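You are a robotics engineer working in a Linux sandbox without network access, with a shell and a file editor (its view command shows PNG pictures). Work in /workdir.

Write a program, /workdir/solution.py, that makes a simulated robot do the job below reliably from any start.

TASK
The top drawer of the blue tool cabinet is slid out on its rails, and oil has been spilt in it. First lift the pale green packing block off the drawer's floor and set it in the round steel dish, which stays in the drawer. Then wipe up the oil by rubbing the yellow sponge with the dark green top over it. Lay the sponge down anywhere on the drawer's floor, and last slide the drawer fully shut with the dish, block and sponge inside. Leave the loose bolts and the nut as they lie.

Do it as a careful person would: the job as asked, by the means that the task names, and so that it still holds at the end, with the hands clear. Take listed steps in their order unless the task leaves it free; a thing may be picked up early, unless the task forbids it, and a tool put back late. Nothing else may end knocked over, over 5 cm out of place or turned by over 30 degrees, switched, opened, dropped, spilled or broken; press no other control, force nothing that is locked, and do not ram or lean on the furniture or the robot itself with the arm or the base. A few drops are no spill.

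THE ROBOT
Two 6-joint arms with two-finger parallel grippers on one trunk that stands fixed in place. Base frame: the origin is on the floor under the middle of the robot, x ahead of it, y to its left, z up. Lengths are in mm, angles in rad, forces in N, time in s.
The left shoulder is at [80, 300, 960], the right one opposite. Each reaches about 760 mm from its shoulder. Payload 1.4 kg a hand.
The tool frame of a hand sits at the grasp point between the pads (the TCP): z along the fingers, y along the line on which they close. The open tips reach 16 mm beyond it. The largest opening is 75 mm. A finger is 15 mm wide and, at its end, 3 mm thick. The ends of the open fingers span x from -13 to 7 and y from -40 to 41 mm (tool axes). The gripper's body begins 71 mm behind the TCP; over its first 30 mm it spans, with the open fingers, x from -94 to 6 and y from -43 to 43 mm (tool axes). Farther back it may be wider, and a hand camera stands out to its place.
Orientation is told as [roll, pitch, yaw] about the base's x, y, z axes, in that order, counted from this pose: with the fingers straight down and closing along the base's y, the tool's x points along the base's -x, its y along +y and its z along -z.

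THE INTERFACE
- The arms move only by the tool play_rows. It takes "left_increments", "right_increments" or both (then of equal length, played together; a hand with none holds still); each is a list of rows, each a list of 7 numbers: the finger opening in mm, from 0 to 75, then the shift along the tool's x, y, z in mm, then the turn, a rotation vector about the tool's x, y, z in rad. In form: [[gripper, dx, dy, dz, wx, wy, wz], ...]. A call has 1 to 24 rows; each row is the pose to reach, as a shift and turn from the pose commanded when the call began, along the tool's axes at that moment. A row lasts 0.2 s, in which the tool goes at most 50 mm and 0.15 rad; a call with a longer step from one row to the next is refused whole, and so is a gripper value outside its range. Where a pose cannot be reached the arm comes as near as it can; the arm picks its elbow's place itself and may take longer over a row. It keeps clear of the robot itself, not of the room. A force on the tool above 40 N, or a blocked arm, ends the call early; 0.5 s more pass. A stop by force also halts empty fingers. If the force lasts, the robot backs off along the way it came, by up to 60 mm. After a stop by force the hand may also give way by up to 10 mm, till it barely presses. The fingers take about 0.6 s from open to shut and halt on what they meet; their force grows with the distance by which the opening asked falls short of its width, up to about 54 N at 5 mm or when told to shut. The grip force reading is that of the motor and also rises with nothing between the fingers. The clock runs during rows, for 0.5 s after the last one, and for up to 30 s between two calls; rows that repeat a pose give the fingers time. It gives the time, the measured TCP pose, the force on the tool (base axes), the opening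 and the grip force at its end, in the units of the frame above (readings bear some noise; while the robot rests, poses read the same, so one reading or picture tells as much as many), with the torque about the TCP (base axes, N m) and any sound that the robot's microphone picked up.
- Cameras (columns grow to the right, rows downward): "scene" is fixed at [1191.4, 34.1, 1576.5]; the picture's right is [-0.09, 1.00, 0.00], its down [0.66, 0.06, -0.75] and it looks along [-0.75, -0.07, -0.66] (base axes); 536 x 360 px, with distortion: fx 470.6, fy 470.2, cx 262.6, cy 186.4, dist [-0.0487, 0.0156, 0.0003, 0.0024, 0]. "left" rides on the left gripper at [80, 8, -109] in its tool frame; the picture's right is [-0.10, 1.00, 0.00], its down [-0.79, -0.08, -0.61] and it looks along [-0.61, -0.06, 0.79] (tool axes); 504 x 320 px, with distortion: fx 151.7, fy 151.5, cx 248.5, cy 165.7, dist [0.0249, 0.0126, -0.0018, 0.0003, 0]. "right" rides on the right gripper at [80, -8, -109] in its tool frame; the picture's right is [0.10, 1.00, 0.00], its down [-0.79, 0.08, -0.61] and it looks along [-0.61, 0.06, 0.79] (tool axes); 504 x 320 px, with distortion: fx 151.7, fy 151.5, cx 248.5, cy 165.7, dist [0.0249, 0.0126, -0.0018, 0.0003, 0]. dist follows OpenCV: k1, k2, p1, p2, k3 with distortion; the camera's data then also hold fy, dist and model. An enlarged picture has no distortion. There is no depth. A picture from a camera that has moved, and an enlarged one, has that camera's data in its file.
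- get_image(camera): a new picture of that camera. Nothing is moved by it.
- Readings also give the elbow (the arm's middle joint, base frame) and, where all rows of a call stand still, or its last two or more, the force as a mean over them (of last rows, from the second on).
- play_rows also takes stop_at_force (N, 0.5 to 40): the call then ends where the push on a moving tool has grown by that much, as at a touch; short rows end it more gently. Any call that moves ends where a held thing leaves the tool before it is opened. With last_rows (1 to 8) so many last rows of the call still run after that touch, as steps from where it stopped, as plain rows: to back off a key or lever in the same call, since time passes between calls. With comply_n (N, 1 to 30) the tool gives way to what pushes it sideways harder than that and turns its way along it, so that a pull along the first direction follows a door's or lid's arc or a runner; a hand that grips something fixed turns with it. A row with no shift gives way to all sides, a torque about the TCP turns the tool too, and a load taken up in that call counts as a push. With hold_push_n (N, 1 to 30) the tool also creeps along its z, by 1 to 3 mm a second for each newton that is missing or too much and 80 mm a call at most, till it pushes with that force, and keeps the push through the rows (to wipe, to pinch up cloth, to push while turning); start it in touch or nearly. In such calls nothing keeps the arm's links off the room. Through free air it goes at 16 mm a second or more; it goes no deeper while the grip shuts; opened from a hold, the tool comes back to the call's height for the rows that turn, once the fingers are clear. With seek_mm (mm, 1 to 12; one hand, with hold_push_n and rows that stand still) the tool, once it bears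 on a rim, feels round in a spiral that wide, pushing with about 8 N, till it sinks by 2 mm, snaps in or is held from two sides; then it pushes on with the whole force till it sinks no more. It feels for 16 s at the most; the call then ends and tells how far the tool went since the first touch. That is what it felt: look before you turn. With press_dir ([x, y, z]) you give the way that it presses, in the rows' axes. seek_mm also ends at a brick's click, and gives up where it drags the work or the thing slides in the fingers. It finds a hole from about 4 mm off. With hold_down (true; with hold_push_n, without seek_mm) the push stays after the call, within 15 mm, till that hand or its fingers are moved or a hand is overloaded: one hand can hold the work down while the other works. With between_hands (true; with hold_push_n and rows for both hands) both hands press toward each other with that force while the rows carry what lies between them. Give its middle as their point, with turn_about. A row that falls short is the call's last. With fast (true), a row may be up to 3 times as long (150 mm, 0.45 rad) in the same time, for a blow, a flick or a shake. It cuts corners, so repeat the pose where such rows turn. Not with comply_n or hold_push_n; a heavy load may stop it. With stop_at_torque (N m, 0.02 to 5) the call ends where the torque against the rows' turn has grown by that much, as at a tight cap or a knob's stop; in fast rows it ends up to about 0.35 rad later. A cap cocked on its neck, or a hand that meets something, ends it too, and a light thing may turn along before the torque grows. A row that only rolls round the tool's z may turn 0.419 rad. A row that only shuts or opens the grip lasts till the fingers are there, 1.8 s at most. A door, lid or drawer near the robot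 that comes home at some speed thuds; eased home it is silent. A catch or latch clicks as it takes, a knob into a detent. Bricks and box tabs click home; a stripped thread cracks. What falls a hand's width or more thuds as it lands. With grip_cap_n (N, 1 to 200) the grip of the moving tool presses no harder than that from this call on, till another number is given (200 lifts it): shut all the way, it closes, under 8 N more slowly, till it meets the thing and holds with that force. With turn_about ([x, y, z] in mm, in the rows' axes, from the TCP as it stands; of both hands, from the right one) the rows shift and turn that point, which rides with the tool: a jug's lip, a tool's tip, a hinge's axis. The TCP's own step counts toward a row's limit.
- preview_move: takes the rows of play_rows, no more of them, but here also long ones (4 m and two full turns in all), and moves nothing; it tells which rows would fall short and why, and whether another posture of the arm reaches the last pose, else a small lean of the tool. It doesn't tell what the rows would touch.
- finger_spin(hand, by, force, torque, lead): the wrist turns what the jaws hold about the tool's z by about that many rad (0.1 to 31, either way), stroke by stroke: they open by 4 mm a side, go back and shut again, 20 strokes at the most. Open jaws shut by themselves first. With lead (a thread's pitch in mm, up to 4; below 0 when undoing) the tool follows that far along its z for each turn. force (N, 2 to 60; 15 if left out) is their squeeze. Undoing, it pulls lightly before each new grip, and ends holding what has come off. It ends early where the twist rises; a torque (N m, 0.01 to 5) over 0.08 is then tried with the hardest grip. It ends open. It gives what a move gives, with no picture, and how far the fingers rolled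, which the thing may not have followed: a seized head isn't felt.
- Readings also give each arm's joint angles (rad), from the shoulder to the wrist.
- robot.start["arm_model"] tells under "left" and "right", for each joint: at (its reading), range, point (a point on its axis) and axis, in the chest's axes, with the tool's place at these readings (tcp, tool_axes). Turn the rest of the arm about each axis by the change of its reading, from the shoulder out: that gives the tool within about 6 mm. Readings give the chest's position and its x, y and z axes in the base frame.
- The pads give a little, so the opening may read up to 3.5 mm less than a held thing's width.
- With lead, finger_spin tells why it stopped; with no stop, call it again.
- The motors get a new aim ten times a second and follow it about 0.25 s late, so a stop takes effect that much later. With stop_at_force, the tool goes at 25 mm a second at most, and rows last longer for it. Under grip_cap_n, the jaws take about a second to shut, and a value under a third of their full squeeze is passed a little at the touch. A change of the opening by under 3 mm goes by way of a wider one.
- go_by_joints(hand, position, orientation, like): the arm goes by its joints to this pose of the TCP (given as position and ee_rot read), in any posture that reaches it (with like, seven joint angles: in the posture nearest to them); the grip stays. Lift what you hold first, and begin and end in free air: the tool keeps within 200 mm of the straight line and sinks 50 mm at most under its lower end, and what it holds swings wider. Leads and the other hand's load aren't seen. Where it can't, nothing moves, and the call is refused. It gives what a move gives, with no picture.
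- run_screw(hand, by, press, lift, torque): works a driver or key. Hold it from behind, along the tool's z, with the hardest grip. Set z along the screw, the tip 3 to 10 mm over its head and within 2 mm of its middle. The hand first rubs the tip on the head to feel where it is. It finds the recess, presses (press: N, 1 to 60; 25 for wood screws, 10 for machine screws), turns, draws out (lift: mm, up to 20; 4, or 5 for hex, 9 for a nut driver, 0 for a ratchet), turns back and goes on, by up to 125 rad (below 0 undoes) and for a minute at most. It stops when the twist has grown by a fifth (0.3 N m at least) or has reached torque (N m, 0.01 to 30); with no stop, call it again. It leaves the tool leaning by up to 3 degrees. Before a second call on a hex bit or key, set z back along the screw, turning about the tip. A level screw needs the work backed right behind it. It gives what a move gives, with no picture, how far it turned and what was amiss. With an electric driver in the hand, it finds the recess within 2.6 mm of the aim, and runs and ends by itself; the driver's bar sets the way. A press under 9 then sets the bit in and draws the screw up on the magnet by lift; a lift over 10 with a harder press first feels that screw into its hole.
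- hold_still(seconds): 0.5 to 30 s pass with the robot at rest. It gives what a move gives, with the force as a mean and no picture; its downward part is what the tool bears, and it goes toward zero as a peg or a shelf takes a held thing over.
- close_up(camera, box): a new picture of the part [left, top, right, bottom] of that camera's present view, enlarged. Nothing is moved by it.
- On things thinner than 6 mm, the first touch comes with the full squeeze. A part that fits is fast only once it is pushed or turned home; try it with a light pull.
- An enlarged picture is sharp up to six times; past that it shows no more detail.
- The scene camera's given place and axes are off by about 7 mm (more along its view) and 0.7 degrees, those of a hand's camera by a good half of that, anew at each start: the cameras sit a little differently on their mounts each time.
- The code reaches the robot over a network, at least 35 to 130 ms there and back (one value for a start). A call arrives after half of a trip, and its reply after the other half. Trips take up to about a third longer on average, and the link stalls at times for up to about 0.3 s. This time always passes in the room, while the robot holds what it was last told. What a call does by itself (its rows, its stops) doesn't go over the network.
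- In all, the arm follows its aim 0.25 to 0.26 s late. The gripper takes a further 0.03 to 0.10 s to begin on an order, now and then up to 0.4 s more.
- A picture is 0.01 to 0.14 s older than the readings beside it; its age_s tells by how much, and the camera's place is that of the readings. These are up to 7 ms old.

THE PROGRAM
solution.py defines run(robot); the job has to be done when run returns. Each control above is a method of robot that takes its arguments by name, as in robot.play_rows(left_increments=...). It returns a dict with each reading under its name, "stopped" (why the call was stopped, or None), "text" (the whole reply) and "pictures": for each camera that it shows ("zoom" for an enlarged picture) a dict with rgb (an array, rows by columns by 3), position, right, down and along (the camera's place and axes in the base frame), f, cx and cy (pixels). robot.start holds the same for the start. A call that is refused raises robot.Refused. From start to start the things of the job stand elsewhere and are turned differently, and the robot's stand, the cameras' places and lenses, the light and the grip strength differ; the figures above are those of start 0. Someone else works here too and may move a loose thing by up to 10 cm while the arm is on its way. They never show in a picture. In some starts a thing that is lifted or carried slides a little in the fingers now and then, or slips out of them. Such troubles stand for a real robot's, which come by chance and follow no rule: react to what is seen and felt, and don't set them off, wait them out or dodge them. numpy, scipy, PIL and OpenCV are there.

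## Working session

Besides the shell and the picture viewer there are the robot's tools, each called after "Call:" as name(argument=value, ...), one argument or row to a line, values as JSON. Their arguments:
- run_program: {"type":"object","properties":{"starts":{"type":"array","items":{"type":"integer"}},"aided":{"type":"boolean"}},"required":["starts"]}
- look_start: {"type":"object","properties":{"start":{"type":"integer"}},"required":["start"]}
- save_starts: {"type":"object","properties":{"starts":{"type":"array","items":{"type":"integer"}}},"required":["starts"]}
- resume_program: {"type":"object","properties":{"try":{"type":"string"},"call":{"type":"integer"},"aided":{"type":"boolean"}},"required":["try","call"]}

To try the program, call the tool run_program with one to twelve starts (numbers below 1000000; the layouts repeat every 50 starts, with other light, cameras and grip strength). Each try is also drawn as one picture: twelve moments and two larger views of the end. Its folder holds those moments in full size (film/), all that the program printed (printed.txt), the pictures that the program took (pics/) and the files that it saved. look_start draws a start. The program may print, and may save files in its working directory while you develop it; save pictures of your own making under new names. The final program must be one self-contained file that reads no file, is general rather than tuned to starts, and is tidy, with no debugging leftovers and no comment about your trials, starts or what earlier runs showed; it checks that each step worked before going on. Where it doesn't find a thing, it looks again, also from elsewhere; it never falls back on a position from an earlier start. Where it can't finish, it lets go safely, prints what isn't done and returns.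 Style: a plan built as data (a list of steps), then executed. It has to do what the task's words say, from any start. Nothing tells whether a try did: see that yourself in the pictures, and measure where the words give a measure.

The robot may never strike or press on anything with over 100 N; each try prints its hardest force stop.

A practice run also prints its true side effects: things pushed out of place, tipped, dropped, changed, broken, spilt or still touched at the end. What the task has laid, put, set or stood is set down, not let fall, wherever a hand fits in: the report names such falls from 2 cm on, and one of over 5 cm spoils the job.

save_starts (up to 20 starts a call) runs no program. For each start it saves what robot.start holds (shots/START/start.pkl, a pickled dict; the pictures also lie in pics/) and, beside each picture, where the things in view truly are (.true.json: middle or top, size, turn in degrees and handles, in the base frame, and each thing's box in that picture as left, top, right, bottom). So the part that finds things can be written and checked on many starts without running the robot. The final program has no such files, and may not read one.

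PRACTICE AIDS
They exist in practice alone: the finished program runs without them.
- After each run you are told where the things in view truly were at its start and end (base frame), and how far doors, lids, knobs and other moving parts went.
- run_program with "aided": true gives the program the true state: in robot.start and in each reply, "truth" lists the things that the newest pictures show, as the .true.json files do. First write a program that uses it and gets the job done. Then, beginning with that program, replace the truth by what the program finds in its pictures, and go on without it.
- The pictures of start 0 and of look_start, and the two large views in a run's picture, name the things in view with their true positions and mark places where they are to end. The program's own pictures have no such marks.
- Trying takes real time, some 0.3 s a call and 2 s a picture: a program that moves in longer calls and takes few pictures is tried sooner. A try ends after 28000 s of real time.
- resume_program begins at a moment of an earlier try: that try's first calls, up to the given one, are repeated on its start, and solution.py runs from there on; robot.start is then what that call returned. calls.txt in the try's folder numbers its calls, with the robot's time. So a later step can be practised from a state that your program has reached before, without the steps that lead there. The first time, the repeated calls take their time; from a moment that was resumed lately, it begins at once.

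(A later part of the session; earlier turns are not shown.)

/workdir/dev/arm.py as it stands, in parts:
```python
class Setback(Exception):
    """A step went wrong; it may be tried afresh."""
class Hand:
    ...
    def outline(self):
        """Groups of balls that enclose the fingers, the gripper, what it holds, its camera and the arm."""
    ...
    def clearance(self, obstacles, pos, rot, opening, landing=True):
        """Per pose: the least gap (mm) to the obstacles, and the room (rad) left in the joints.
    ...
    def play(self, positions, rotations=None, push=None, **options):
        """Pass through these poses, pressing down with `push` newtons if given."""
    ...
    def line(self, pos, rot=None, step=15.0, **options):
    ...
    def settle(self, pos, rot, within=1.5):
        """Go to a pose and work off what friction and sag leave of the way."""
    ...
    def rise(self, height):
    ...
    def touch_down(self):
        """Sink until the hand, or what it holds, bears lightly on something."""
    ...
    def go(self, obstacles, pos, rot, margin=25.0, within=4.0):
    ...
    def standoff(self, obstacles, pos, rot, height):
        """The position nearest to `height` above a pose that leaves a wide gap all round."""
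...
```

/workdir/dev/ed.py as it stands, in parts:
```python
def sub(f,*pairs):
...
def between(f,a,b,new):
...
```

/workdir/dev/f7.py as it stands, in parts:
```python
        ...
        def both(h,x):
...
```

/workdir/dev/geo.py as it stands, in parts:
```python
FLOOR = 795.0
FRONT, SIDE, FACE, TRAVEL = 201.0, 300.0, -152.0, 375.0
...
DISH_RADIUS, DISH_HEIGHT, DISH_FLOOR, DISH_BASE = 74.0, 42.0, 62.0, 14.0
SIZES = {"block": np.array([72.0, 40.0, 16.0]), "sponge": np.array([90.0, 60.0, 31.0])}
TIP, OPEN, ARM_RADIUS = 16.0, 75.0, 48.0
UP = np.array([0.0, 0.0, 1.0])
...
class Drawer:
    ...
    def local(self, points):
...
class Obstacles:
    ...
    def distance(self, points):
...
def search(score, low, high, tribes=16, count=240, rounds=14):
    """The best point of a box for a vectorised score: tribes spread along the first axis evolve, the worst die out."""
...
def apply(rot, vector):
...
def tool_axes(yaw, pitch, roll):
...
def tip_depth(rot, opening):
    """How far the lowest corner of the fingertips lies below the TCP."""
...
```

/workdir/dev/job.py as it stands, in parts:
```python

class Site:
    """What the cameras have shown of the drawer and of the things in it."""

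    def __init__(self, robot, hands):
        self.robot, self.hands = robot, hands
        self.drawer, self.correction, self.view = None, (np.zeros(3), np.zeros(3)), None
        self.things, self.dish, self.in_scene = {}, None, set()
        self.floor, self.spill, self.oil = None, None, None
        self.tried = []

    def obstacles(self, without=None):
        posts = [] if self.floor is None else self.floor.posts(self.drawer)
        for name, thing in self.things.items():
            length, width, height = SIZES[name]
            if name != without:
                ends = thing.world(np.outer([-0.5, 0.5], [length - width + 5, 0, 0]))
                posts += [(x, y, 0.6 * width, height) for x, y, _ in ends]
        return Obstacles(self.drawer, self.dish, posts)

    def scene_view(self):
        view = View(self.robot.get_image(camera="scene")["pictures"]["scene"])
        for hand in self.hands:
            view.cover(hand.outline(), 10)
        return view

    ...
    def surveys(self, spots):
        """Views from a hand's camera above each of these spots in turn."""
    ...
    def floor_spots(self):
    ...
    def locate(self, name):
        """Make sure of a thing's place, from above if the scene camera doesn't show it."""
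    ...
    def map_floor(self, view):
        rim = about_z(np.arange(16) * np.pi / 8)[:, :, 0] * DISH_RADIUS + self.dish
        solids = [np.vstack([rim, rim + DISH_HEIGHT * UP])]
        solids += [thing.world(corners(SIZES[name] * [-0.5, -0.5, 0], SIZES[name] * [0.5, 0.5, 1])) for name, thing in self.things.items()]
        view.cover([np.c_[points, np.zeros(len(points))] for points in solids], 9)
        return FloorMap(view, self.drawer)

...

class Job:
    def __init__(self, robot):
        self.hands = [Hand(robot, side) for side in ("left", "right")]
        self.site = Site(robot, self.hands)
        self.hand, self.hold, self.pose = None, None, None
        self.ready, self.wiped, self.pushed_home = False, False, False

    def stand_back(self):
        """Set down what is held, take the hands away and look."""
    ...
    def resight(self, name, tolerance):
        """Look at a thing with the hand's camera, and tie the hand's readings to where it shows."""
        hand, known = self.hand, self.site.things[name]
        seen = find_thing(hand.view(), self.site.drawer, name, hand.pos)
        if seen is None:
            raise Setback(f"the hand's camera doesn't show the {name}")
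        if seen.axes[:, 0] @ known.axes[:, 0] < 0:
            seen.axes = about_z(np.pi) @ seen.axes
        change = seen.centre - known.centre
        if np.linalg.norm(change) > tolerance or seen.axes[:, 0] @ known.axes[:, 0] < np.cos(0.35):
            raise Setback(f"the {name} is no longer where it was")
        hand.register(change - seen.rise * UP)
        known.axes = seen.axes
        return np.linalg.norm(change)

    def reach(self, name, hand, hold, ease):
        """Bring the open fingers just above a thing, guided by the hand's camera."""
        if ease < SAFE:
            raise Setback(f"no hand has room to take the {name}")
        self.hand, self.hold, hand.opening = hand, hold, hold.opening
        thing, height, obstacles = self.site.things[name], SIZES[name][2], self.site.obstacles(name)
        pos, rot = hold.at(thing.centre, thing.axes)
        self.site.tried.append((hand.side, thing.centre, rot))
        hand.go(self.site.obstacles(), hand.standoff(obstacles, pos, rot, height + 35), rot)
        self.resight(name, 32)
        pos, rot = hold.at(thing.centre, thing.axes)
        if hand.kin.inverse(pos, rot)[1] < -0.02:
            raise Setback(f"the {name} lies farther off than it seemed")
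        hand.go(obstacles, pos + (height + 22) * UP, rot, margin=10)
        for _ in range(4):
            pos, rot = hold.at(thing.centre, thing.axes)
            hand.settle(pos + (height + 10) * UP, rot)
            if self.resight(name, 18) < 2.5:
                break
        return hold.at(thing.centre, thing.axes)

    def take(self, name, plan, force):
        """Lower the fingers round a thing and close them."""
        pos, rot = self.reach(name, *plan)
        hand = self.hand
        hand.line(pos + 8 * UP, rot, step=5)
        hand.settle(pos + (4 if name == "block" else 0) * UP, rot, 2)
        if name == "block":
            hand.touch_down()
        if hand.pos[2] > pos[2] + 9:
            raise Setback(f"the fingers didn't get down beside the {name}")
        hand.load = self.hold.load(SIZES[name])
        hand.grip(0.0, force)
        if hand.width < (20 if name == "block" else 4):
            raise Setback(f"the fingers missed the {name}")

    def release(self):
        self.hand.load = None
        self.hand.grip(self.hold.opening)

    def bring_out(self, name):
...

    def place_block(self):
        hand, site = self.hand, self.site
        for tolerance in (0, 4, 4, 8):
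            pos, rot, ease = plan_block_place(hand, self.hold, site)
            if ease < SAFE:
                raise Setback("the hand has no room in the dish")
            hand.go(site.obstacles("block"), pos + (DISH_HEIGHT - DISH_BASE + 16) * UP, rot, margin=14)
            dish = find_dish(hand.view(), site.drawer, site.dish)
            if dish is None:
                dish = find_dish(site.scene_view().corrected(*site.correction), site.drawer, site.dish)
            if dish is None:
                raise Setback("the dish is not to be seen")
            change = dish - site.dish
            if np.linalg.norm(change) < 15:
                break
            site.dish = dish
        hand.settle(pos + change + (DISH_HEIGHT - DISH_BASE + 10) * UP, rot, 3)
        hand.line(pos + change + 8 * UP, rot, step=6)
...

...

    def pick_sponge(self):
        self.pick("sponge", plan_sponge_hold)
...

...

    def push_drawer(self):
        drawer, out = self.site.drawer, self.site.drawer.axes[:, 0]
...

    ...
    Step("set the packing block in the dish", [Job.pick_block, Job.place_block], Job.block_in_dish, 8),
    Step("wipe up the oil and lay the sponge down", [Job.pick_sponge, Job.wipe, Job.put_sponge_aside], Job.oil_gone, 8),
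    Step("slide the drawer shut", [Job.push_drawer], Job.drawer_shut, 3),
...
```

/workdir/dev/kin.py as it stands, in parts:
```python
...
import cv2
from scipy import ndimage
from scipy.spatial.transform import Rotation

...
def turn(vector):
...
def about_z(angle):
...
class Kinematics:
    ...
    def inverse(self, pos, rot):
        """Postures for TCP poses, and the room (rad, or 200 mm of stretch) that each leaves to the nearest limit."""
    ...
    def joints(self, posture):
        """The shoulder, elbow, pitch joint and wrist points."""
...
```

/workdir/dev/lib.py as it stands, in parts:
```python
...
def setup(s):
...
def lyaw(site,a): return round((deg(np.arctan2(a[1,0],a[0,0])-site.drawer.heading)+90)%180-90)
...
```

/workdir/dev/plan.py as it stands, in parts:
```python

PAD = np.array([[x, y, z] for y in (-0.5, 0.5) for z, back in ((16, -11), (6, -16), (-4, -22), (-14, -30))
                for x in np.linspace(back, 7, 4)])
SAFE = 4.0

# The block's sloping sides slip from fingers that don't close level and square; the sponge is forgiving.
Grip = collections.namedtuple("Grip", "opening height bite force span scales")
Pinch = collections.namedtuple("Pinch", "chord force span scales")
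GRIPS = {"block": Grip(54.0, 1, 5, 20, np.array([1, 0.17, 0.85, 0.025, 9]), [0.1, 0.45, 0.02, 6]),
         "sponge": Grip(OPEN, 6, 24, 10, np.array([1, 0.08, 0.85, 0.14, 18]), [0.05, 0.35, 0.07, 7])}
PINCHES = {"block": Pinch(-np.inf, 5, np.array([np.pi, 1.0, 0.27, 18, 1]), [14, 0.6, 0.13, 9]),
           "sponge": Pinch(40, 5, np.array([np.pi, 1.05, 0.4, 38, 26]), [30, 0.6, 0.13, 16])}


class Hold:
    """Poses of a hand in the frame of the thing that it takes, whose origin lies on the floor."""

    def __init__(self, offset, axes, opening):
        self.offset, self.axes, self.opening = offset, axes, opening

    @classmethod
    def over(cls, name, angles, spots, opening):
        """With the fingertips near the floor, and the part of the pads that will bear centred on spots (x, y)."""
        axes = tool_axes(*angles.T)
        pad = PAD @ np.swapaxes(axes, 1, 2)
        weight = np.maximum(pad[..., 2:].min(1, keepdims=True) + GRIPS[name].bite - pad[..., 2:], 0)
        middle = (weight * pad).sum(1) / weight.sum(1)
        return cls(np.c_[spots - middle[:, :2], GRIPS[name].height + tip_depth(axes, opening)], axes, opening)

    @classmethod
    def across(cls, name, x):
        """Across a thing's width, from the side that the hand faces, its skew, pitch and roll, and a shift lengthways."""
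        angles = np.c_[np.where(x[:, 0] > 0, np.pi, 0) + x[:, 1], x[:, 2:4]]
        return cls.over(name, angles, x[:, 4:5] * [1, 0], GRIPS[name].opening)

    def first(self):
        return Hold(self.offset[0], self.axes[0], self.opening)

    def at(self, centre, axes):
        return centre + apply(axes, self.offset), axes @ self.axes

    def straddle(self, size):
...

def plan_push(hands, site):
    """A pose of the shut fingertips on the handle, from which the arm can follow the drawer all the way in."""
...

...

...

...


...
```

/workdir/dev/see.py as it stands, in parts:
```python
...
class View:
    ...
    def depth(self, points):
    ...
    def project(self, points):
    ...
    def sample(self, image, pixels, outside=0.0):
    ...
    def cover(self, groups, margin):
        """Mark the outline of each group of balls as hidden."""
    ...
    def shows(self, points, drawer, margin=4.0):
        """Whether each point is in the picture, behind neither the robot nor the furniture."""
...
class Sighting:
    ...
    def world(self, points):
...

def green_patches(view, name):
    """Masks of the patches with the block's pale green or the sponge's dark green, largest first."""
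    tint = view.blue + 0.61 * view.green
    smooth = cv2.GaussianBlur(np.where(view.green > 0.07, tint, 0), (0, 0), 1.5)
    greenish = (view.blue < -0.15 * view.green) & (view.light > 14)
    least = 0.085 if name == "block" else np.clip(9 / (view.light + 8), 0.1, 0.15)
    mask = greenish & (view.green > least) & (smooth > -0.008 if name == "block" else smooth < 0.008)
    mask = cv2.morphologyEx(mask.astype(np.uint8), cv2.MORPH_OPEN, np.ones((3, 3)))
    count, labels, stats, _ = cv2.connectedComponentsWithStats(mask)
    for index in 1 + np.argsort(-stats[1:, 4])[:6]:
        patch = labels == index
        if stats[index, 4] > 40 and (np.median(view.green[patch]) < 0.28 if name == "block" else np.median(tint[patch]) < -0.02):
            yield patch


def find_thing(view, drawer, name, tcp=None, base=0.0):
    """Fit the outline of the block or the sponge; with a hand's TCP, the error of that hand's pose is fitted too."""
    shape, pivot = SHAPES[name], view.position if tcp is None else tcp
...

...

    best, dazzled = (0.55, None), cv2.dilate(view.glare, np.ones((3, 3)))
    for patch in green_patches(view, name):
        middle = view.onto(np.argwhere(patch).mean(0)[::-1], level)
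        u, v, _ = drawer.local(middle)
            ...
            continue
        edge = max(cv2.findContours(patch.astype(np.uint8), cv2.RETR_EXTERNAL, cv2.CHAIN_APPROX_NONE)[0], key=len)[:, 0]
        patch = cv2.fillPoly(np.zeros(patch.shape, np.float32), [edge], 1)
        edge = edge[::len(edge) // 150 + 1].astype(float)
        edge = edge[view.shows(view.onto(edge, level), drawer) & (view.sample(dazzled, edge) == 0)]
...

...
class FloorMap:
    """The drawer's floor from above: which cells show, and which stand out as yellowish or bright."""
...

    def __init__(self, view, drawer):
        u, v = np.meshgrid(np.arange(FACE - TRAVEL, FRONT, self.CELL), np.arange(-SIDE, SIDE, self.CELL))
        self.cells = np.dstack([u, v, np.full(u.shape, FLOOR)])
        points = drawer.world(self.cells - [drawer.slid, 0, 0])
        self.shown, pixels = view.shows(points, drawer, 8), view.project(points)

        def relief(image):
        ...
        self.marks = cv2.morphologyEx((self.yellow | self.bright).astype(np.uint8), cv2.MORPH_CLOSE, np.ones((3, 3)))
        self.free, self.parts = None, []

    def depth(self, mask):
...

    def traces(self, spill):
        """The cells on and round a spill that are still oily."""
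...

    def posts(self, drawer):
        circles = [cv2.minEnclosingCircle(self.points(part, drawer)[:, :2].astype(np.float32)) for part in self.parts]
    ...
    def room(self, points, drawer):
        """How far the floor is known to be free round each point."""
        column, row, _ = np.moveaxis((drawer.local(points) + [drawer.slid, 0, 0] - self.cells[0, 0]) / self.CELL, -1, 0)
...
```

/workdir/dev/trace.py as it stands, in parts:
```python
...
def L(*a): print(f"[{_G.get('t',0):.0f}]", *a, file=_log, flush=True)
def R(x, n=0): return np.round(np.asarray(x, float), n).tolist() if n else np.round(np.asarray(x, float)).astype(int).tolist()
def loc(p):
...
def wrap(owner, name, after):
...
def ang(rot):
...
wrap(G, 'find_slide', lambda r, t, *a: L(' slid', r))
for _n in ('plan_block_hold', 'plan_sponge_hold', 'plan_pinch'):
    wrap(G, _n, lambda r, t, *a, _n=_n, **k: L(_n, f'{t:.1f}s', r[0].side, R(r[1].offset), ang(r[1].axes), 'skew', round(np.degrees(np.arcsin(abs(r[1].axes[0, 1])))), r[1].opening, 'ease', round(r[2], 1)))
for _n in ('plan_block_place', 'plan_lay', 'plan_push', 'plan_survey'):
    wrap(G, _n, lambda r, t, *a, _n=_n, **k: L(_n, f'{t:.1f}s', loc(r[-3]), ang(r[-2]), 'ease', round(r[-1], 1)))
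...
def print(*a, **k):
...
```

```bash
cd /workdir/dev; mkdir -p old/v3; cp kin.py geo.py see.py arm.py plan.py job.py trace.py old/v3/; cat > p5.py <<'E'
from ed import *
between('plan', '\n\nPAD', 'def plan_push', '''

PAD = np.array([[x, y, z] for y in (-0.5, 0.5) for z, back in ((16, -11), (6, -16), (-4, -22), (-14, -30))
                for x in np.linspace(back, 7, 4)])
SAFE, PEEK = 4.0, 45.0


def choices(*values):
    return np.stack(np.meshgrid(*values, indexing="ij"), -1).reshape(-1, len(values))


# A grip is chosen among rows of (yaw, pitch, roll, shift lengthways, shift across) in the frame of the thing.
Grip = collections.namedtuple("Grip", "opening height bite force rows")
Press = collections.namedtuple("Press", "opening height force span scales")
GRIPS = {"block": Grip(54.0, 1, 5, 20, choices([0, np.pi], np.linspace(-0.85, 0.85, 35), [0], [-8, 0, 8], [0])),
         "sponge": Grip(OPEN, 6, 24, 8, choices([0, np.pi], np.linspace(-0.85, 0.85, 19), [-0.12, 0, 0.12], [-16, -8, 0, 8, 16], [0]))}
PRESSES = {"block": Press(0.0, 15, 5, np.array([np.pi, 1.0, 0.7, 16, 3]), [0.4, 0.3, 7, 2]),
           "sponge": Press(30.0, 17, 6, np.array([np.pi, 1.0, 0.5, 22, 10]), [0.45, 0.12, 8, 4])}


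class Hold:
    """Poses of a hand in the frame of the thing that it takes, whose origin lies on the floor."""

    def __init__(self, offset, axes, opening):
        self.offset, self.axes, self.opening = offset, axes, opening

    @classmethod
    def of(cls, rows, opening, height, bite):
        """With the fingertips at a height, and the lowest `bite` of the pads centred on each row's shift."""
        axes = tool_axes(*rows[:, :3].T)
        pad = PAD @ np.swapaxes(axes, 1, 2)
        weight = np.maximum(pad[..., 2:].min(1, keepdims=True) + bite - pad[..., 2:], 0)
        middle = (weight * pad).sum(1) / weight.sum(1)
        return cls(np.c_[rows[:, 3:] - middle[:, :2], height + tip_depth(axes, opening)], axes, opening)

    def __getitem__(self, index):
        return Hold(self.offset[index], self.axes[index], self.opening)

    def at(self, centre, axes):
        pos = centre + apply(axes, self.offset)
        return pos, np.broadcast_to(axes @ self.axes, pos.shape + (3,))

    def load(self, size):
        """Balls in the tool's frame that stand for the thing held."""
        radius = size[2] / 2
        centres = choices([-1, 0, 1], [-1, 1], [0]) * (size / 2 - radius + 2) + radius * UP
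        return np.c_[(centres - self.offset) @ self.axes, np.full(len(centres), radius)]


def comfort(hand, obstacles, pos, rot, opening, rise=40.0):
    """The gap round a hand that comes down to a pose; below SAFE, and falling steeply, where it can't."""
    gap, room = hand.clearance(obstacles, pos, rot, opening)
    room = np.minimum(room, hand.kin.inverse(pos + rise * UP, rot)[1])
    return np.minimum(gap, 15) + 2 * np.minimum(gap - SAFE, 0) + 600 * np.minimum(room, 0) + 60 * np.minimum(room - 0.1, 0)


def strain(values, scales):
    return np.square(values / np.asarray(scales)).sum(-1)


def staleness(hand, site, name, rot):
    """How much these turns of a hand repeat those that were tried on a thing where it lies now."""
    return 6 * sum(np.maximum(1 - np.linalg.norm(rot - tried, axis=(-2, -1)) / 0.5, 0) for side, centre, tried in site.tried
                   if side == hand.side and np.linalg.norm(centre - site.things[name].centre) < 20)


def best_of(hands, rate, low, high):
    """The hand and the point of a box with the best merit, and their comfort; `rate` gives both."""
    found = [(*search(lambda x: rate(hand, x)[0], low, high), hand) for hand in hands]
    x, _, hand = max(found, key=lambda entry: entry[1])
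    return hand, x[None], rate(hand, x[None])[1][0]


def in_dish(site, x):
    """Poses of the block on the dish's floor, from its turn, two tilts and a shift."""
    axes = turn(np.c_[x[:, 1:3], 0 * x[:, 0]]) @ about_z(x[:, 0]) @ site.things["block"].axes
    return site.dish + np.c_[x[:, 3:5], DISH_BASE + np.abs(axes[:, 2, :2]) @ SIZES["block"][:2] / 2], axes


def dish_comfort(hand, site, hold, x):
    """The comfort of setting the block in the dish in these ways, and what speaks against each."""
    return comfort(hand, site.obstacles("block"), *hold.at(*in_dish(site, x)), 48.0, 55), strain(x, [1.8, 0.17, 0.17, 8, 8])


def plan_block_place(hand, hold, site):
    def rate(hand, x):
        ease, cost = dish_comfort(hand, site, hold, x)
        return ease - cost, ease

    span = np.array([np.pi, 0.35, 0.35, 14, 14])
    _, x, ease = best_of([hand], rate, -span, span)
    centre, axes = in_dish(site, x)
    return *hold.at(centre[0], axes[0]), ease


def wipe_lanes(site):
    """Where the sponge's middle goes: lanes across the drawer, from the innermost outward, each with its two ends."""
    oil, lanes = site.drawer.local(site.oil), []
    middle, half = (oil[:, 0].min() + oil[:, 0].max()) / 2, max(np.ptp(oil[:, 0]) / 2 - 18, 8)
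    for u in middle + np.linspace(-half, half, int(half / 9) + 2):
        band = oil[np.abs(oil[:, 0] - u) < 20, 1]
        if len(band):
            across = (band.min() + band.max()) / 2 + max(np.ptp(band) / 2 + 3, 35) * np.linspace(-1, 1, 21)
            points = site.drawer.world(choices([min(u, FRONT - site.drawer.slid - 60)], across, [FLOOR]))
            points = points[site.free_floor("sponge", points) > 54]
            lanes += [points[[0, -1]]] if len(points) > 3 else []
    if not lanes:
        raise Setback("the sponge has no room on the oil")
    return np.array(lanes)


def wipe_comfort(hand, site, hold, turns, lanes):
    """The comfort of wiping with the sponge turned by these angles, and what speaks against each."""
    obstacles, axes = site.obstacles("sponge"), about_z(turns) @ site.things["sponge"].axes
    return np.min([comfort(hand, obstacles, *hold.at(end, axes), 45.0, 20) for end in lanes.reshape(-1, 3)], 0), (turns / 1.8) ** 2


def plan_wipe(hand, hold, site):
    """The hand's lanes and its turn for wiping. It trails the sponge behind it, since a pushed sponge jams."""
    turns, lanes = np.linspace(-np.pi, np.pi, 181), wipe_lanes(site)
    ease, cost = wipe_comfort(hand, site, hold, turns, lanes)
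    best = np.argmax(ease - cost)
    lanes, rots = hold.at(lanes, about_z(turns[best]) @ site.things["sponge"].axes)
    middle, rot = lanes.mean((0, 1)), rots[0, 0].copy()
    levers = hand.kin.joints(hand.kin.inverse(middle, rot)[0])[1:3] - middle
    leaning = (levers[:, 2] * [1, 6]) @ levers
    return lanes if leaning @ (lanes[0, 1] - lanes[0, 0]) > 0 else lanes[:, ::-1], rot, ease[best]


class Grasps:
    """The grips of each hand with which the work on a thing can be done, wherever they may take it."""

    def __init__(self, hands, site, name):
        self.site, self.name, self.options = site, name, []
        grip, turns = GRIPS[name], np.linspace(-np.pi, np.pi, 25)
        holds = Hold.of(grip.rows, grip.opening, grip.height, grip.bite)
        for hand in hands:
            if name == "block":
                star = np.array([[0, 0], [1, 0], [0, 1], [-1, 0], [0, -1]])
                ways = np.array([[angle, *0.2 * tilt, *12 * shift] for angle in turns for tilt in star for shift in star])
                ease, cost = dish_comfort(hand, site, holds[:, None], ways)
            else:
                lanes = wipe_lanes(site)
                ease, cost = wipe_comfort(hand, site, holds[:, None], turns, lanes[[0, len(lanes) // 2, -1]])
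            work, merit = ease.max(1), 0.3 * (ease - cost).max(1) - strain(grip.rows[:, 1:4], [0.45, 0.08, 8])
            self.options += [(hand, holds[i], work[i], merit[i]) for i in np.flatnonzero(work > SAFE - 4)]

    def rate(self, options, centres, axes):
        obstacles = self.site.obstacles(self.name)
        return np.array([np.minimum(comfort(hand, obstacles, *hold.at(centres, axes), hold.opening), work + 4)
                         for hand, hold, work, _ in options])

    def best(self):
        """The hand, the hold and their comfort for taking the thing where it lies."""
        thing = self.site.things[self.name]
        ease = self.rate(self.options, thing.centre, thing.axes)
        merit = [merit - staleness(hand, self.site, self.name, thing.axes @ hold.axes) for hand, hold, _, merit in self.options]
        index = np.argmax(ease + 4 * np.minimum(ease - SAFE - 1, 0) + merit)
        return *self.options[index][:2], ease[index]

    def prospects(self, centres):
        """How well the thing could be taken at these places, though it turned a little on the way."""
        some, axes = self.options[::len(self.options) // 70 + 1], self.site.things[self.name].axes
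        merit = 0.4 * np.minimum([[option[3]] for option in some], 0)
        return np.min([(self.rate(some, centres, about_z(slip) @ axes) + merit).max(0) for slip in (-0.1, 0.1)], 0)


def gap_to(points, name, centres, axes):
    """How far a thing's outline stays from the nearest of some points on the floor."""
    beyond = np.abs((points - centres[:, None]) @ axes)[..., :2] - SIZES[name][:2] / 2
    return (np.linalg.norm(np.maximum(beyond, 0), axis=-1) + np.minimum(beyond.max(-1), 0)).min(1)


def footing(site, name, centres, axes):
    """The free floor round a thing's outline."""
    inset = choices([-1, 0, 1], [-1, 0, 1], [0]) * (SIZES[name] / 2 - 10)
    return site.free_floor(name, centres[:, None] + inset @ np.swapaxes(axes, -1, -2)).min(1) - 12


def plan_route(site, name, appeal):
    """The corners of a way along the floor to an appealing place: short, clear of things, and dry for the block."""
    thing, drawer = site.things[name], site.drawer
    u, v, _ = drawer.local(thing.centre)
    us, vs = np.arange(FACE + 40 + (u - FACE) % 10, FRONT, 10), np.arange((v + SIDE) % 10 - SIDE, SIDE, 10)
    cells = drawer.world(choices(us, vs, [FLOOR]))
    gap = footing(site, name, cells, thing.axes)
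    toll = 1 + np.maximum(12 - gap, 0) / 8 + np.maximum(-gap, 0) + np.maximum(40 - site.floor.room(cells, drawer), 0) / 20
    if name == "block":
        dry = gap_to(site.oil[::len(site.oil) // 400 + 1], name, cells, thing.axes)
        toll += np.maximum(14 - dry, 0) / 8 + np.maximum(2 - dry, 0) / 2
    first, second = spatial.KDTree(cells).query_pairs(23, output_type="ndarray").T
    steps = np.linalg.norm(cells[first] - cells[second], axis=1) * (toll[first] + toll[second]) / 2
    way = [np.linalg.norm(cells - thing.centre, axis=1).argmin()]
    cost, before = sparse.csgraph.dijkstra(sparse.csr_matrix((steps, (first, second)), (len(cells),) * 2), False, way[0], True)
    worth = ndimage.minimum_filter(appeal(cells).reshape(len(us), len(vs)), 3).ravel()
    way = [np.argmax(np.minimum(worth, 12) + 3 * np.minimum(worth - SAFE - 1, 0) - cost / 30 - 2 * toll)]
    while before[way[0]] >= 0:
        way.insert(0, before[way[0]])
    bends = cv2.approxPolyDP(cells[way, :2].astype(np.float32), 4, False)[:, 0]
    return np.c_[bends, np.full(len(bends), FLOOR)]


def plan_drag(hands, site, name, way):
    """Fingertips on top of a thing, and the hand's positions for following as much of a way as it can."""
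    thing, press, obstacles = site.things[name], PRESSES[name], site.obstacles(name)
    legs = np.linspace(way[:-1], way[1:], 9, axis=1)[:, 1:]
    stations = legs.reshape(-1, 3)[np.linspace(3, 8 * len(legs) - 1, 5).astype(int)]

    def holds(x):
        return Hold.of(x, press.opening, press.height, 2)

    def rate(hand, x):
        pos, rot = holds(x).at(thing.centre, thing.axes)
        ease = np.minimum(comfort(hand, obstacles, pos, rot, press.opening), comfort(hand, obstacles, pos + 15 * UP, rot, PEEK))
        along = np.maximum([comfort(hand, obstacles, pos + station - thing.centre, rot, press.opening) for station in stations], -25)
        cost = staleness(hand, site, name, rot) + strain(x[:, 1:], press.scales)
        return ease + 4 * np.minimum(ease - SAFE - 1, 0) + along.mean(0) + 0.5 * along.min(0) - cost, ease

    hand, x, ease = best_of(hands, rate, -press.span, press.span)
    places, rots = holds(x)[0].at(legs, thing.axes)
    able = comfort(hand, obstacles, places, rots, press.opening) > SAFE - 4
    return (hand, holds(x)[0], ease), [leg[fits][-1] for leg, fits in zip(places, able) if fits.any()]


def out_of_sight(site, centres, axes):
    """How far short the sponge falls of leaving the spill's place in full view of the scene camera."""
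    spill = site.floor.points(site.spill, site.drawer)
    sight, spill = site.view.position - spill.mean(0), spill[::len(spill) // 60 + 1]
    return np.minimum(gap_to(np.vstack([spill, spill + sight * SIZES["sponge"][2] / sight[2]]), "sponge", centres, axes) - 25, 0)


def plan_aside(hand, hold, site):
    """Where to lay the sponge down: nearby, on floor that is seen to be free, and off the spill's place."""
    held, drawer = hand.rot @ hold.axes.T, site.drawer
    here, axes = (hand.pos - held @ hold.offset) * [1, 1, 0] + FLOOR * UP, about_z(np.arctan2(held[1, 0], held[0, 0]))

    def placed(x):
        return drawer.world(np.c_[x[:, 1:], np.full(len(x), FLOOR)]), about_z(x[:, 0]) @ axes

    def rate(hand, x):
        centres, turned = placed(x)
        ease = np.minimum(comfort(hand, site.obstacles("sponge"), *hold.at(centres, turned), hold.opening),
                          footing(site, "sponge", centres, turned) - 6)
        hidden = np.minimum(site.floor.room(centres, drawer) - 50, 0) + out_of_sight(site, centres, turned)
        return ease + 3 * np.minimum(ease - SAFE - 2, 0) + 0.5 * hidden - strain(centres - here, 100) - (x[:, 0] / 0.7) ** 2, ease

    _, x, ease = best_of([hand], rate, [-1.9, FACE + 60, 60 - SIDE], [1.9, FRONT - drawer.slid - 35, SIDE - 50])
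    centres, turned = placed(x)
    return *hold.at(centres[0], turned[0]), ease


''')
sub('plan', '''    way = [np.linalg.norm(cells - thing.centre, axis=1).argmin()]
    cost, before = sparse.csgraph.dijkstra(sparse.csr_matrix((steps, (first, second)), (len(cells),) * 2), False, way[0], True)''',
'''    start = np.linalg.norm(cells - thing.centre, axis=1).argmin()
    cost, before = csgraph.dijkstra(sparse.csr_matrix((steps, (first, second)), (len(cells),) * 2), False, start, True)''',
'return pos, np.broadcast_to(axes @ self.axes, pos.shape + (3,))', 'return pos, np.broadcast_to(axes @ self.axes, pos.shape + (3,)).copy()',
'rots[0, 0].copy()', 'rots[0, 0]')
sub('kin', 'from scipy import ndimage\n', 'from scipy import ndimage, sparse, spatial\nfrom scipy.sparse import csgraph\n')

between('see', 'def green_patches', 'def find_thing', '''def green_patches(view, name):
    """Outlines of the patches with the block's pale green or the sponge's dark green, with and without their shaded fringe."""
    tint = view.blue + 0.61 * view.green
    smooth = cv2.GaussianBlur(np.where(view.green > 0.07, tint, 0), (0, 0), 1.5)
    least = 0.085 if name == "block" else np.clip(9 / (view.light + 8), 0.1, 0.15)
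    green = (view.blue < -0.15 * view.green) & (view.light > 14) & (view.green > least)
    for mask in (green & (smooth > -0.008 if name == "block" else smooth < 0.008), green):
        _, labels, stats, _ = cv2.connectedComponentsWithStats(cv2.morphologyEx(mask.astype(np.uint8), cv2.MORPH_OPEN, np.ones((3, 3))))
        for index in 1 + np.argsort(-stats[1:, 4])[:6]:
            patch = labels == index
            if stats[index, 4] > 40 and (np.median(view.green[patch]) < 0.28 if name == "block" else np.median(tint[patch]) < -0.02):
                if mask is green:
                    patch = cv2.fillConvexPoly(np.zeros(patch.shape), cv2.convexHull(cv2.findNonZero(patch.astype(np.uint8))), 1)
                yield max(cv2.findContours(patch.astype(np.uint8), cv2.RETR_EXTERNAL, cv2.CHAIN_APPROX_NONE)[0], key=len)[:, 0]


''')
sub('see', '''    for patch in green_patches(view, name):
        middle''', '''    for edge in green_patches(view, name):
        patch = cv2.fillPoly(np.zeros(view.light.shape, np.float32), [edge], 1)
        middle''', '''        edge = max(cv2.findContours(patch.astype(np.uint8), cv2.RETR_EXTERNAL, cv2.CHAIN_APPROX_NONE)[0], key=len)[:, 0]
        patch = cv2.fillPoly(np.zeros(patch.shape, np.float32), [edge], 1)
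''', '',
'''    def __init__(self, view, drawer):
        u, v = np.meshgrid''', '''    def __init__(self, view, drawer, solids):
        u, v = np.meshgrid''',
'''        self.shown, pixels = view.shows(points, drawer, 8), view.project(points)
''', '''        self.open, pixels = view.shows(points, drawer, 8), view.project(points)
        view = copy.copy(view)
        view.covered = view.covered.copy()
        view.cover([np.c_[solid, np.zeros(len(solid))] for solid in solids], 9)
        self.shown = self.open & (view.sample(view.covered, pixels) == 0)
''', 'self.free, self.parts = None, []', 'self.free, self.parts = self.depth(self.open), []')
between('see', '    def traces', '    def posts', '''    def near(self, mask, distance):
        return ndimage.distance_transform_edt(~mask) * self.CELL <= distance

    def along(self, way, drawer):
        """The cells under the corners and the legs of a way."""
        bends = (drawer.local(way) + [drawer.slid, 0, 0] - self.cells[0, 0])[:, :2] / self.CELL
        return cv2.polylines(np.zeros(self.marks.shape, np.uint8), [bends.astype(np.int32)], False, 1) > 0

    def traces(self, zone):
        """The cells of a zone that are oily."""
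        return (cv2.morphologyEx(self.marks, cv2.MORPH_OPEN, np.ones((5, 5))) > 0) & zone

    def sort_out(self, zone):
        """Tell the bolts and the nut, bright specks away from where oil may be, from the free floor."""
        _, labels, stats, _ = cv2.connectedComponentsWithStats((self.bright & ~self.near(zone, 5)).astype(np.uint8))
        self.parts = [labels == index for index in 1 + np.flatnonzero(stats[1:, 4] > 25)]

''')
sub('see', 'How far the floor is known to be free round each point.', 'How far round each point the floor was in view.')

sub('job', '''        self.floor, self.spill, self.oil = None, None, None
''', '''        self.floor, self.posts, self.oil = None, [], None
        self.spill, self.zone, self.wet, self.rounds = None, False, False, 0
''', '''        posts = [] if self.floor is None else self.floor.posts(self.drawer)
''', '''        posts = [] if self.floor is None else self.floor.posts(self.drawer)
''', '''    def scene_view(self):''', '''    def free_floor(self, name, points):
        """How far these points of the floor are from the walls and from all things but one."""
        return np.minimum(self.obstacles(name).distance(points + 6 * UP), np.linalg.norm(points - self.dish, axis=-1) - DISH_RADIUS)

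    def scene_view(self):''', 'self.floor, self.posts, self.oil = None, [], None', 'self.floor, self.oil = None, None')
between('job', '        view.cover([np.c_[points', 'class Job', '''        return FloorMap(view, self.drawer, solids)

    def find_oil(self):
        """Bring up to date which cells of the floor are oily; those that don't show count as they were last seen."""
        spots = self.floor_spots() if self.spill is None else [self.floor.points(self.spill, self.drawer).mean(0)]
        for view, _ in itertools.chain([(self.view, None)], self.surveys(spots)):
            floor = self.map_floor(view)
            spill = None if self.rounds else floor.spill()
            if spill is not None:
                self.spill = spill if self.spill is None else self.spill | spill
                self.zone, self.wet = self.zone | floor.near(spill, 20), self.wet | spill
            if self.spill is not None:
                floor.sort_out(self.zone)
                self.wet = floor.traces(self.zone) | (self.wet & ~(floor.shown & (self.rounds > 0)))
                self.floor, self.oil = floor, floor.points(self.wet, self.drawer)
                if (self.wet & ~floor.shown).sum() < max(DROPS, (self.wet & floor.shown).sum()):
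                    return
        if self.spill is None:
            raise Setback("the oil is not to be seen")


''')
sub('job', '\n\nclass Site:', '''

DROPS = 25
LEVEL_WIDTH, WIDTH_LOSS = 38.7, 17.0


class Site:''', 'self.hand, self.hold, self.pose = None, None, None', 'self.hand, self.hold = None, None',
    'self.ready, self.wiped, self.pushed_home = False, False, False', 'self.ready, self.pushed_home = False, False',
    '''        if seen is None:
            raise Setback(f"the hand's camera doesn't show the {name}")
''', '''        if seen is None:
            return None
''')
between('job', '    def reach', '    def place_block', '''    def reach(self, name, hand, hold, ease):
        """Bring the open fingers just above a thing, guided by the hand's camera."""
        if ease < SAFE:
            raise Setback(f"no hand has room at the {name}")
        self.hand, self.hold, hand.opening = hand, hold, max(hold.opening, PEEK)
        thing, obstacles = self.site.things[name], self.site.obstacles(name)
        height = SIZES[name][2] - hold.offset[2] + tip_depth(hold.axes, hand.opening) + 11
        pos, rot = hold.at(thing.centre, thing.axes)
        self.site.tried.append((hand.side, thing.centre, rot))
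        hand.go(self.site.obstacles(), hand.standoff(obstacles, pos, rot, height + 25), rot)
        if self.resight(name, 32) is None:
            raise Setback(f"the hand's camera doesn't show the {name}")
        pos, rot = hold.at(thing.centre, thing.axes)
        if hand.kin.inverse(pos, rot)[1] < -0.04:
            raise Setback(f"the {name} lies farther off than it seemed")
        hand.go(obstacles, pos + (height + 12) * UP, rot, margin=10)
        for _ in range(4):
            pos, rot = hold.at(thing.centre, thing.axes)
            hand.settle(pos + height * UP, rot)
            if (self.resight(name, 18) or 0) < 2.5:
                break
        return hold.at(thing.centre, thing.axes)

    def drag(self, name, way):
        """Press the fingertips on a thing and take it along the floor."""
        plan, goals = plan_drag(self.hands, self.site, name, way)
        if not goals:
            raise Setback(f"no hand can move the {name} from where it lies")
        pos, rot = self.reach(name, *plan)
        hand, force = self.hand, PRESSES[name].force
        hand.grip(self.hold.opening)
        hand.settle(pos + (SIZES[name][2] - PRESSES[name].height + 4) * UP, rot, 2)
        hand.touch_down()
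        hand.play([hand.pos] * 8, push=force)
        for goal in goals:
            for _ in range(2):
                if np.linalg.norm((goal - hand.pos)[:2]) > 6:
                    hand.line(np.r_[goal[:2], hand.pos[2]], rot, step=4, push=force)
        self.stand_back()
        self.site.locate(name)

    def fetch(self, name):
        """How a hand can take a thing for its work, after moving it to a roomier place if need be; else None."""
        for moves_left in range(4, -1, -1):
            self.site.find_oil()
            grasps = Grasps(self.hands, self.site, name)
            if not grasps.options:
                return None
            plan = grasps.best()
            way = plan_route(self.site, name, grasps.prospects) if plan[2] < SAFE + 1 and moves_left else []
            if len(way) < 2:
                return plan if plan[2] >= SAFE else None
            if name == "block":
                self.site.zone = self.site.zone | self.site.floor.near(self.site.floor.along(way, self.site.drawer), 35)
            self.drag(name, way)

    def close_on(self, name, pos, rot):
        """Lower the fingers round a thing and close them."""
        hand = self.hand
        hand.line(pos + 8 * UP, rot, step=5)
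        hand.settle(pos + (4 if name == "block" else 0) * UP, rot, 2)
        if name == "block":
            hand.touch_down()
        if hand.pos[2] > pos[2] + 9:
            raise Setback(f"the fingers didn't get down beside the {name}")
        hand.load = self.hold.load(SIZES[name])
        hand.grip(0.0, GRIPS[name].force)
        if hand.width < 28:
            raise Setback(f"the fingers have no good hold on the {name}")

    def release(self):
        self.hand.load = None
        self.hand.grip(self.hold.opening)

    def pick_block(self):
        """The block's sloping sides slip from all but a level grip, which is the one that reads widest."""
        plan = self.fetch("block")
        if plan is None:
            raise Setback("no hand can take the block to the dish")
        pos, rot = self.reach("block", *plan)
        leans, lean, misfit = np.linspace(-0.11, 0.11, 23), 0.0, 0.0
        for tries_left in range(4, -1, -1):
            self.close_on("block", pos, turn(lean * np.cross(rot[:, 1], UP)) @ rot)
            if self.hand.width > LEVEL_WIDTH - 0.45 or not tries_left:
                break
            misfit += (self.hand.width - LEVEL_WIDTH + WIDTH_LOSS * np.abs(leans - lean)) ** 2
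            lean = leans[misfit.argmin()]
            self.release()
        self.hand.rise(25)
        if self.hand.width < LEVEL_WIDTH - 2:
            raise Setback("the block is slipping")

''')
between('job', '    def pick_sponge', '    def push_drawer', '''    def wipe_oil(self):
        """Wipe with the sponge in the fingers, or under the fingertips where no grip on it reaches all of the oil."""
        plan = self.fetch("sponge")
        for action in (self.rub, self.shove_sponge_aside) if plan is None else (lambda: self.pick_sponge(plan), self.wipe, self.lay_sponge):
            action()

    def pick_sponge(self, plan):
        self.close_on("sponge", *self.reach("sponge", *plan))
        self.hand.rise(18)
        if self.hand.width < 22:
            raise Setback("the sponge is slipping")

    def wipe(self):
        hand, obstacles = self.hand, self.site.obstacles("sponge")
        lanes, rot, ease = plan_wipe(hand, self.hold, self.site)
        if ease < SAFE - 12:
            raise Setback("the hand has no room over the oil")
        for start, end in [*lanes, *lanes[-2::-1]]:
            hand.go(obstacles, start + 16 * UP, rot, margin=12, within=6)
            hand.line(start + 2 * UP, rot, step=5)
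            hand.touch_down()
            hand.line(np.r_[end[:2], hand.pos[2]] + 10 * (end - start) / np.linalg.norm(end - start), rot, step=8)
            hand.rise(20)
        self.site.rounds += 1

    def lay_sponge(self):
        hand = self.hand
        pos, rot, ease = plan_aside(hand, self.hold, self.site)
        if ease < SAFE:
            raise Setback("there is no free place for the sponge")
        hand.go(self.site.obstacles("sponge"), pos + 14 * UP, rot, margin=12)
        hand.line(pos + 4 * UP, rot, step=5)
        hand.touch_down()
        self.release()

    def rub(self):
        site = self.site
        zigzag = np.concatenate([lane[::1 if index % 2 else -1] for index, lane in enumerate(wipe_lanes(site))])
        way = plan_route(site, "sponge", lambda cells: 25 - np.linalg.norm(cells - zigzag[0], axis=1))
        if np.linalg.norm(way[0] - way[-1]) > 60:
            self.drag("sponge", way)
        self.drag("sponge", np.vstack([site.things["sponge"].centre, zigzag, zigzag[-2::-1]]))
        site.rounds += 1

    def shove_sponge_aside(self):
        site, way = self.site, None
        way = plan_route(site, "sponge", lambda cells: 12 + out_of_sight(site, cells, site.things["sponge"].axes))
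        if len(way) > 1:
            self.drag("sponge", way)

    def oil_gone(self):
        self.site.locate("sponge")
        self.site.find_oil()
        return self.site.rounds > 0 and len(self.site.oil) < DROPS * self.site.rounds

''')
sub('job', 'site, way = self.site, None', 'site = self.site', '[Job.pick_sponge, Job.wipe, Job.put_sponge_aside]', '[Job.wipe_oil]')
between('trace', "for _n in ('plan_block_hold'", "for _n in ('plan_block_place'", '''def _hold(tag, r, t): L(tag, f'{t:.1f}s', r[0].side, R(r[1].offset), ang(r[1].axes), 'ease', round(r[2], 1))
wrap(Grasps, '__init__', lambda r, t, s, *a: L('grasps', s.name, f'{t:.1f}s', len(s.options)))
wrap(Grasps, 'best', lambda r, t, s: _hold('hold', r, t))
wrap(G, 'plan_drag', lambda r, t, *a: (_hold('drag', r[0], t), L('  goals', [loc(g)[:2] for g in r[1]])))
wrap(G, 'plan_route', lambda r, t, *a: L('route', f'{t:.1f}s', [loc(g)[:2] for g in r]))
''')
sub('trace', "'plan_lay'", "'plan_aside'")
E
python p5.py; sed -i 's/    site.oil=site.drawer.world.*/    t=np.linspace(0,6.28,30); site.oil=site.drawer.world(np.vstack([np.c_[87+k*40*np.cos(t),3+k*48*np.sin(t),t*0+FLOOR] for k in(.25,.5,.75,1)]))/' lib.py
cat > f9.py <<'E'
from lib import *
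class Fl:
    def posts(s,d): return [(*d.world([u,v,0])[:2],r,12.) for u,v,r in((-76,-90,32),(-62,215,32),(-63,49,11))]
    def room(s,P,d): return np.full(P.shape[:-1],99.)
def desc(h,hold,e): return f"{h.side[0]} e{e:.0f} t{deg(np.arccos(-hold.axes[2,2])):.0f} r{deg(np.arcsin(hold.axes[2,1])):.0f}"
name=sys.argv[1]
for s in eval(sys.argv[2]):
    job,site,H=setup(s); site.floor=Fl(); l=lambda p:','.join(map(str,site.drawer.local(p)[:2].round().astype(int))); t0=time.time()
    if name=='sponge': site.things['block'].centre=site.dish
    b=site.things[name]; out=f"{s:2d} {l(b.centre)} {lyaw(site,b.axes)}"
    for k in range(4):
        g=Grasps(H,site,name)
        if not g.options: out+=' NONE'; break
        p=g.best()
        if p[2]>=5: out+=' = '+desc(*p); break
        way=plan_route(site,name,g.prospects)
        if len(way)<2: out+=' STAY '+desc(*p); break
        q,goals=plan_drag(H,site,name,way)
        if not goals or q[2]<4: out+=' STUCK '+desc(*q); break
        cs=[x-b.axes@q[1].offset for x in goals]; pts=np.vstack([np.linspace(a,c,9) for a,c in zip([b.centre]+cs,cs)]); dry=gap_to(site.oil,name,pts,b.axes)
        out+=f" | {desc(*q)} {' '.join(map(l,cs))}"+(f' dry {dry[0]:.0f}/{dry.min():.0f}' if name=='block' else ''); b.centre=cs[-1]
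    print(out,f'{time.time()-t0:.0f}s',flush=True)
E
export OMP_NUM_THREADS=1; python f9.py block 'range(0,50,2)' > a.txt 2>&1 & python f9.py block 'range(1,50,2)' > b.txt 2>&1; wait; sort -n a.txt b.txt
```

```text
 0 148,-67 41 | l e15 t23 r-13 98,-87 48,-87 28,-77 dry 28/4 = l e15 t14 r0 28s
 1 125,-63 64 = l e15 t34 r0 7s
 2 140,-69 -90 | l e15 t38 r-4 140,-79 110,-99 dry 7/7 = l e15 t37 r0 26s
 3 124,-74 -40 | l e15 t19 r3 124,-84 114,-94 84,-94 44,-74 dry 0/0 = l e15 t23 r0 26s
 4 147,-61 47 | l e10 t23 r-9 127,-81 47,-121 27,-141 -13,-161 dry 24/16 = l e15 t17 r0 23s
 5 139,-70 -90 | l e15 t19 r-7 139,-80 119,-100 dry 6/6 = l e15 t11 r0 25s
 6 126,-74 41 = l e8 t32 r0 8s
 7 140,-69 -90 | l e15 t10 r-6 140,-79 120,-99 dry 7/7 = l e15 t0 r0 23s
 8 156,-62 -44 | l e15 t22 r4 136,-82 116,-92 66,-92 dry 15/8 = l e15 t6 r0 24s
 9 144,-49 -58 | l e15 t16 r-10 144,-69 124,-89 74,-99 dry -3/-3 = l e15 t3 r0 24s
10 147,-80 3 | l e5 t36 r4 17,-80 dry 22/14 = l e15 t26 r0 25s
11 140,-69 -90 | l e15 t20 r-8 140,-79 110,-99 dry 7/7 = l e15 t11 r0 23s
12 145,-51 -32 | l e9 t35 r2 145,-81 125,-91 55,-91 35,-81 dry -1/-1 = l e15 t20 r0 24s
13 147,-75 -16 | l e15 t14 r-11 117,-95 87,-85 57,-85 dry 13/12 = l e15 t6 r0 26s
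14 148,-53 -77 | l e15 t22 r-0 148,-73 118,-93 dry 2/2 = r e15 t0 r0 25s
15 132,-55 -80 = r e13 t3 r0 8s
16 139,-70 -90 | l e15 t20 r-1 139,-80 119,-100 dry 6/6 = r e15 t0 r0 24s
17 148,-53 -77 | l e15 t16 r-12 148,-73 118,-93 dry 2/2 = l e15 t3 r0 22s
18 152,-78 -1 = l e12 t37 r0 7s
19 122,-78 21 = l e15 t29 r0 7s
20 147,-61 9 = l e15 t43 r0 7s
21 157,-64 60 | l e15 t23 r3 87,-104 67,-104 dry 32/11 = l e15 t11 r0 24s
22 151,-69 83 | l e15 t21 r3 131,-89 111,-99 dry 18/15 = r e15 t0 r0 26s
23 139,-70 -90 | l e15 t20 r-8 139,-80 119,-100 dry 6/6 = l e15 t11 r0 26s
24 156,-59 80 | l e15 t25 r-19 136,-89 116,-99 dry 19/16 = l e15 t11 r0 29s
25 158,-63 84 | l e15 t26 r-21 138,-83 118,-93 dry 20/12 = l e15 t14 r0 31s
26 157,-71 36 | r e15 t51 r23 117,-81 77,-101 27,-81 dry 35/12 = l e14 t43 r0 26s
27 148,-74 -29 | r e15 t48 r6 118,-94 98,-94 18,-54 -12,-14 -12,16 -2,36 dry 15/11 = l e15 t40 r0 26s
28 156,-58 88 | l e14 t31 r-20 146,-78 116,-98 dry 15/14 = l e15 t3 r0 28s
29 153,-62 73 | l e15 t33 r-19 133,-82 113,-82 dry 22/3 = l e15 t17 r0 31s
30 151,-71 55 | l e15 t14 r-13 91,-101 71,-101 dry 32/14 = l e15 t0 r0 30s
31 141,-87 11 = l e14 t34 r0 8s
32 156,-64 29 | l e15 t17 r-17 106,-84 dry 26/20 = l e15 t26 r0 26s
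33 139,-70 -90 | l e15 t18 r3 139,-80 129,-90 119,-90 dry 6/6 = r e15 t0 r0 27s
34 136,-54 -46 | r e15 t33 r17 136,-84 116,-94 46,-64 16,-44 -4,-4 -4,46 36,86 46,106 dry -6/-6 = l e14 t40 r0 24s
35 146,-52 24 NONE 7s
36 123,-64 -18 | l e15 t22 r-3 123,-74 113,-84 33,-84 dry -6/-6 = l e14 t23 r0 25s
37 140,-69 -90 | l e15 t10 r-6 140,-79 130,-89 120,-89 dry 7/7 = l e15 t3 r0 25s
38 135,-67 -42 | l e15 t21 r-5 135,-87 115,-97 85,-97 45,-77 dry 3/3 = l e15 t20 r0 22s
39 135,-64 -30 | l e15 t21 r-5 135,-84 115,-94 85,-94 35,-74 dry -1/-1 = l e15 t23 r0 22s
40 122,-70 2 | l e15 t29 r0 112,-80 42,-80 22,-70 -8,-40 dry 6/6 = r e15 t37 r0 23s
41 149,-66 -19 | l e15 t23 r-14 149,-76 119,-96 49,-96 29,-86 dry 9/9 = l e15 t23 r0 24s
42 127,-68 -3 = l e12 t26 r0 6s
43 157,-75 19 = l e11 t46 r0 6s
44 138,-56 20 = l e15 t26 r0 8s
45 129,-77 15 = l e15 t34 r0 6s
46 148,-60 80 | l e15 t23 r-3 148,-70 118,-100 dry 12/12 = l e15 t11 r0 22s
47 157,-62 -82 | l e15 t24 r1 147,-82 117,-82 dry 14/5 = l e15 t6 r0 24s
48 152,-59 33 | l e15 t20 r-15 62,-99 32,-79 dry 21/11 = l e15 t6 r0 24s
49 152,-81 30 | l e15 t20 r-15 102,-81 dry 39/14 = l e15 t23 r0 23s
```

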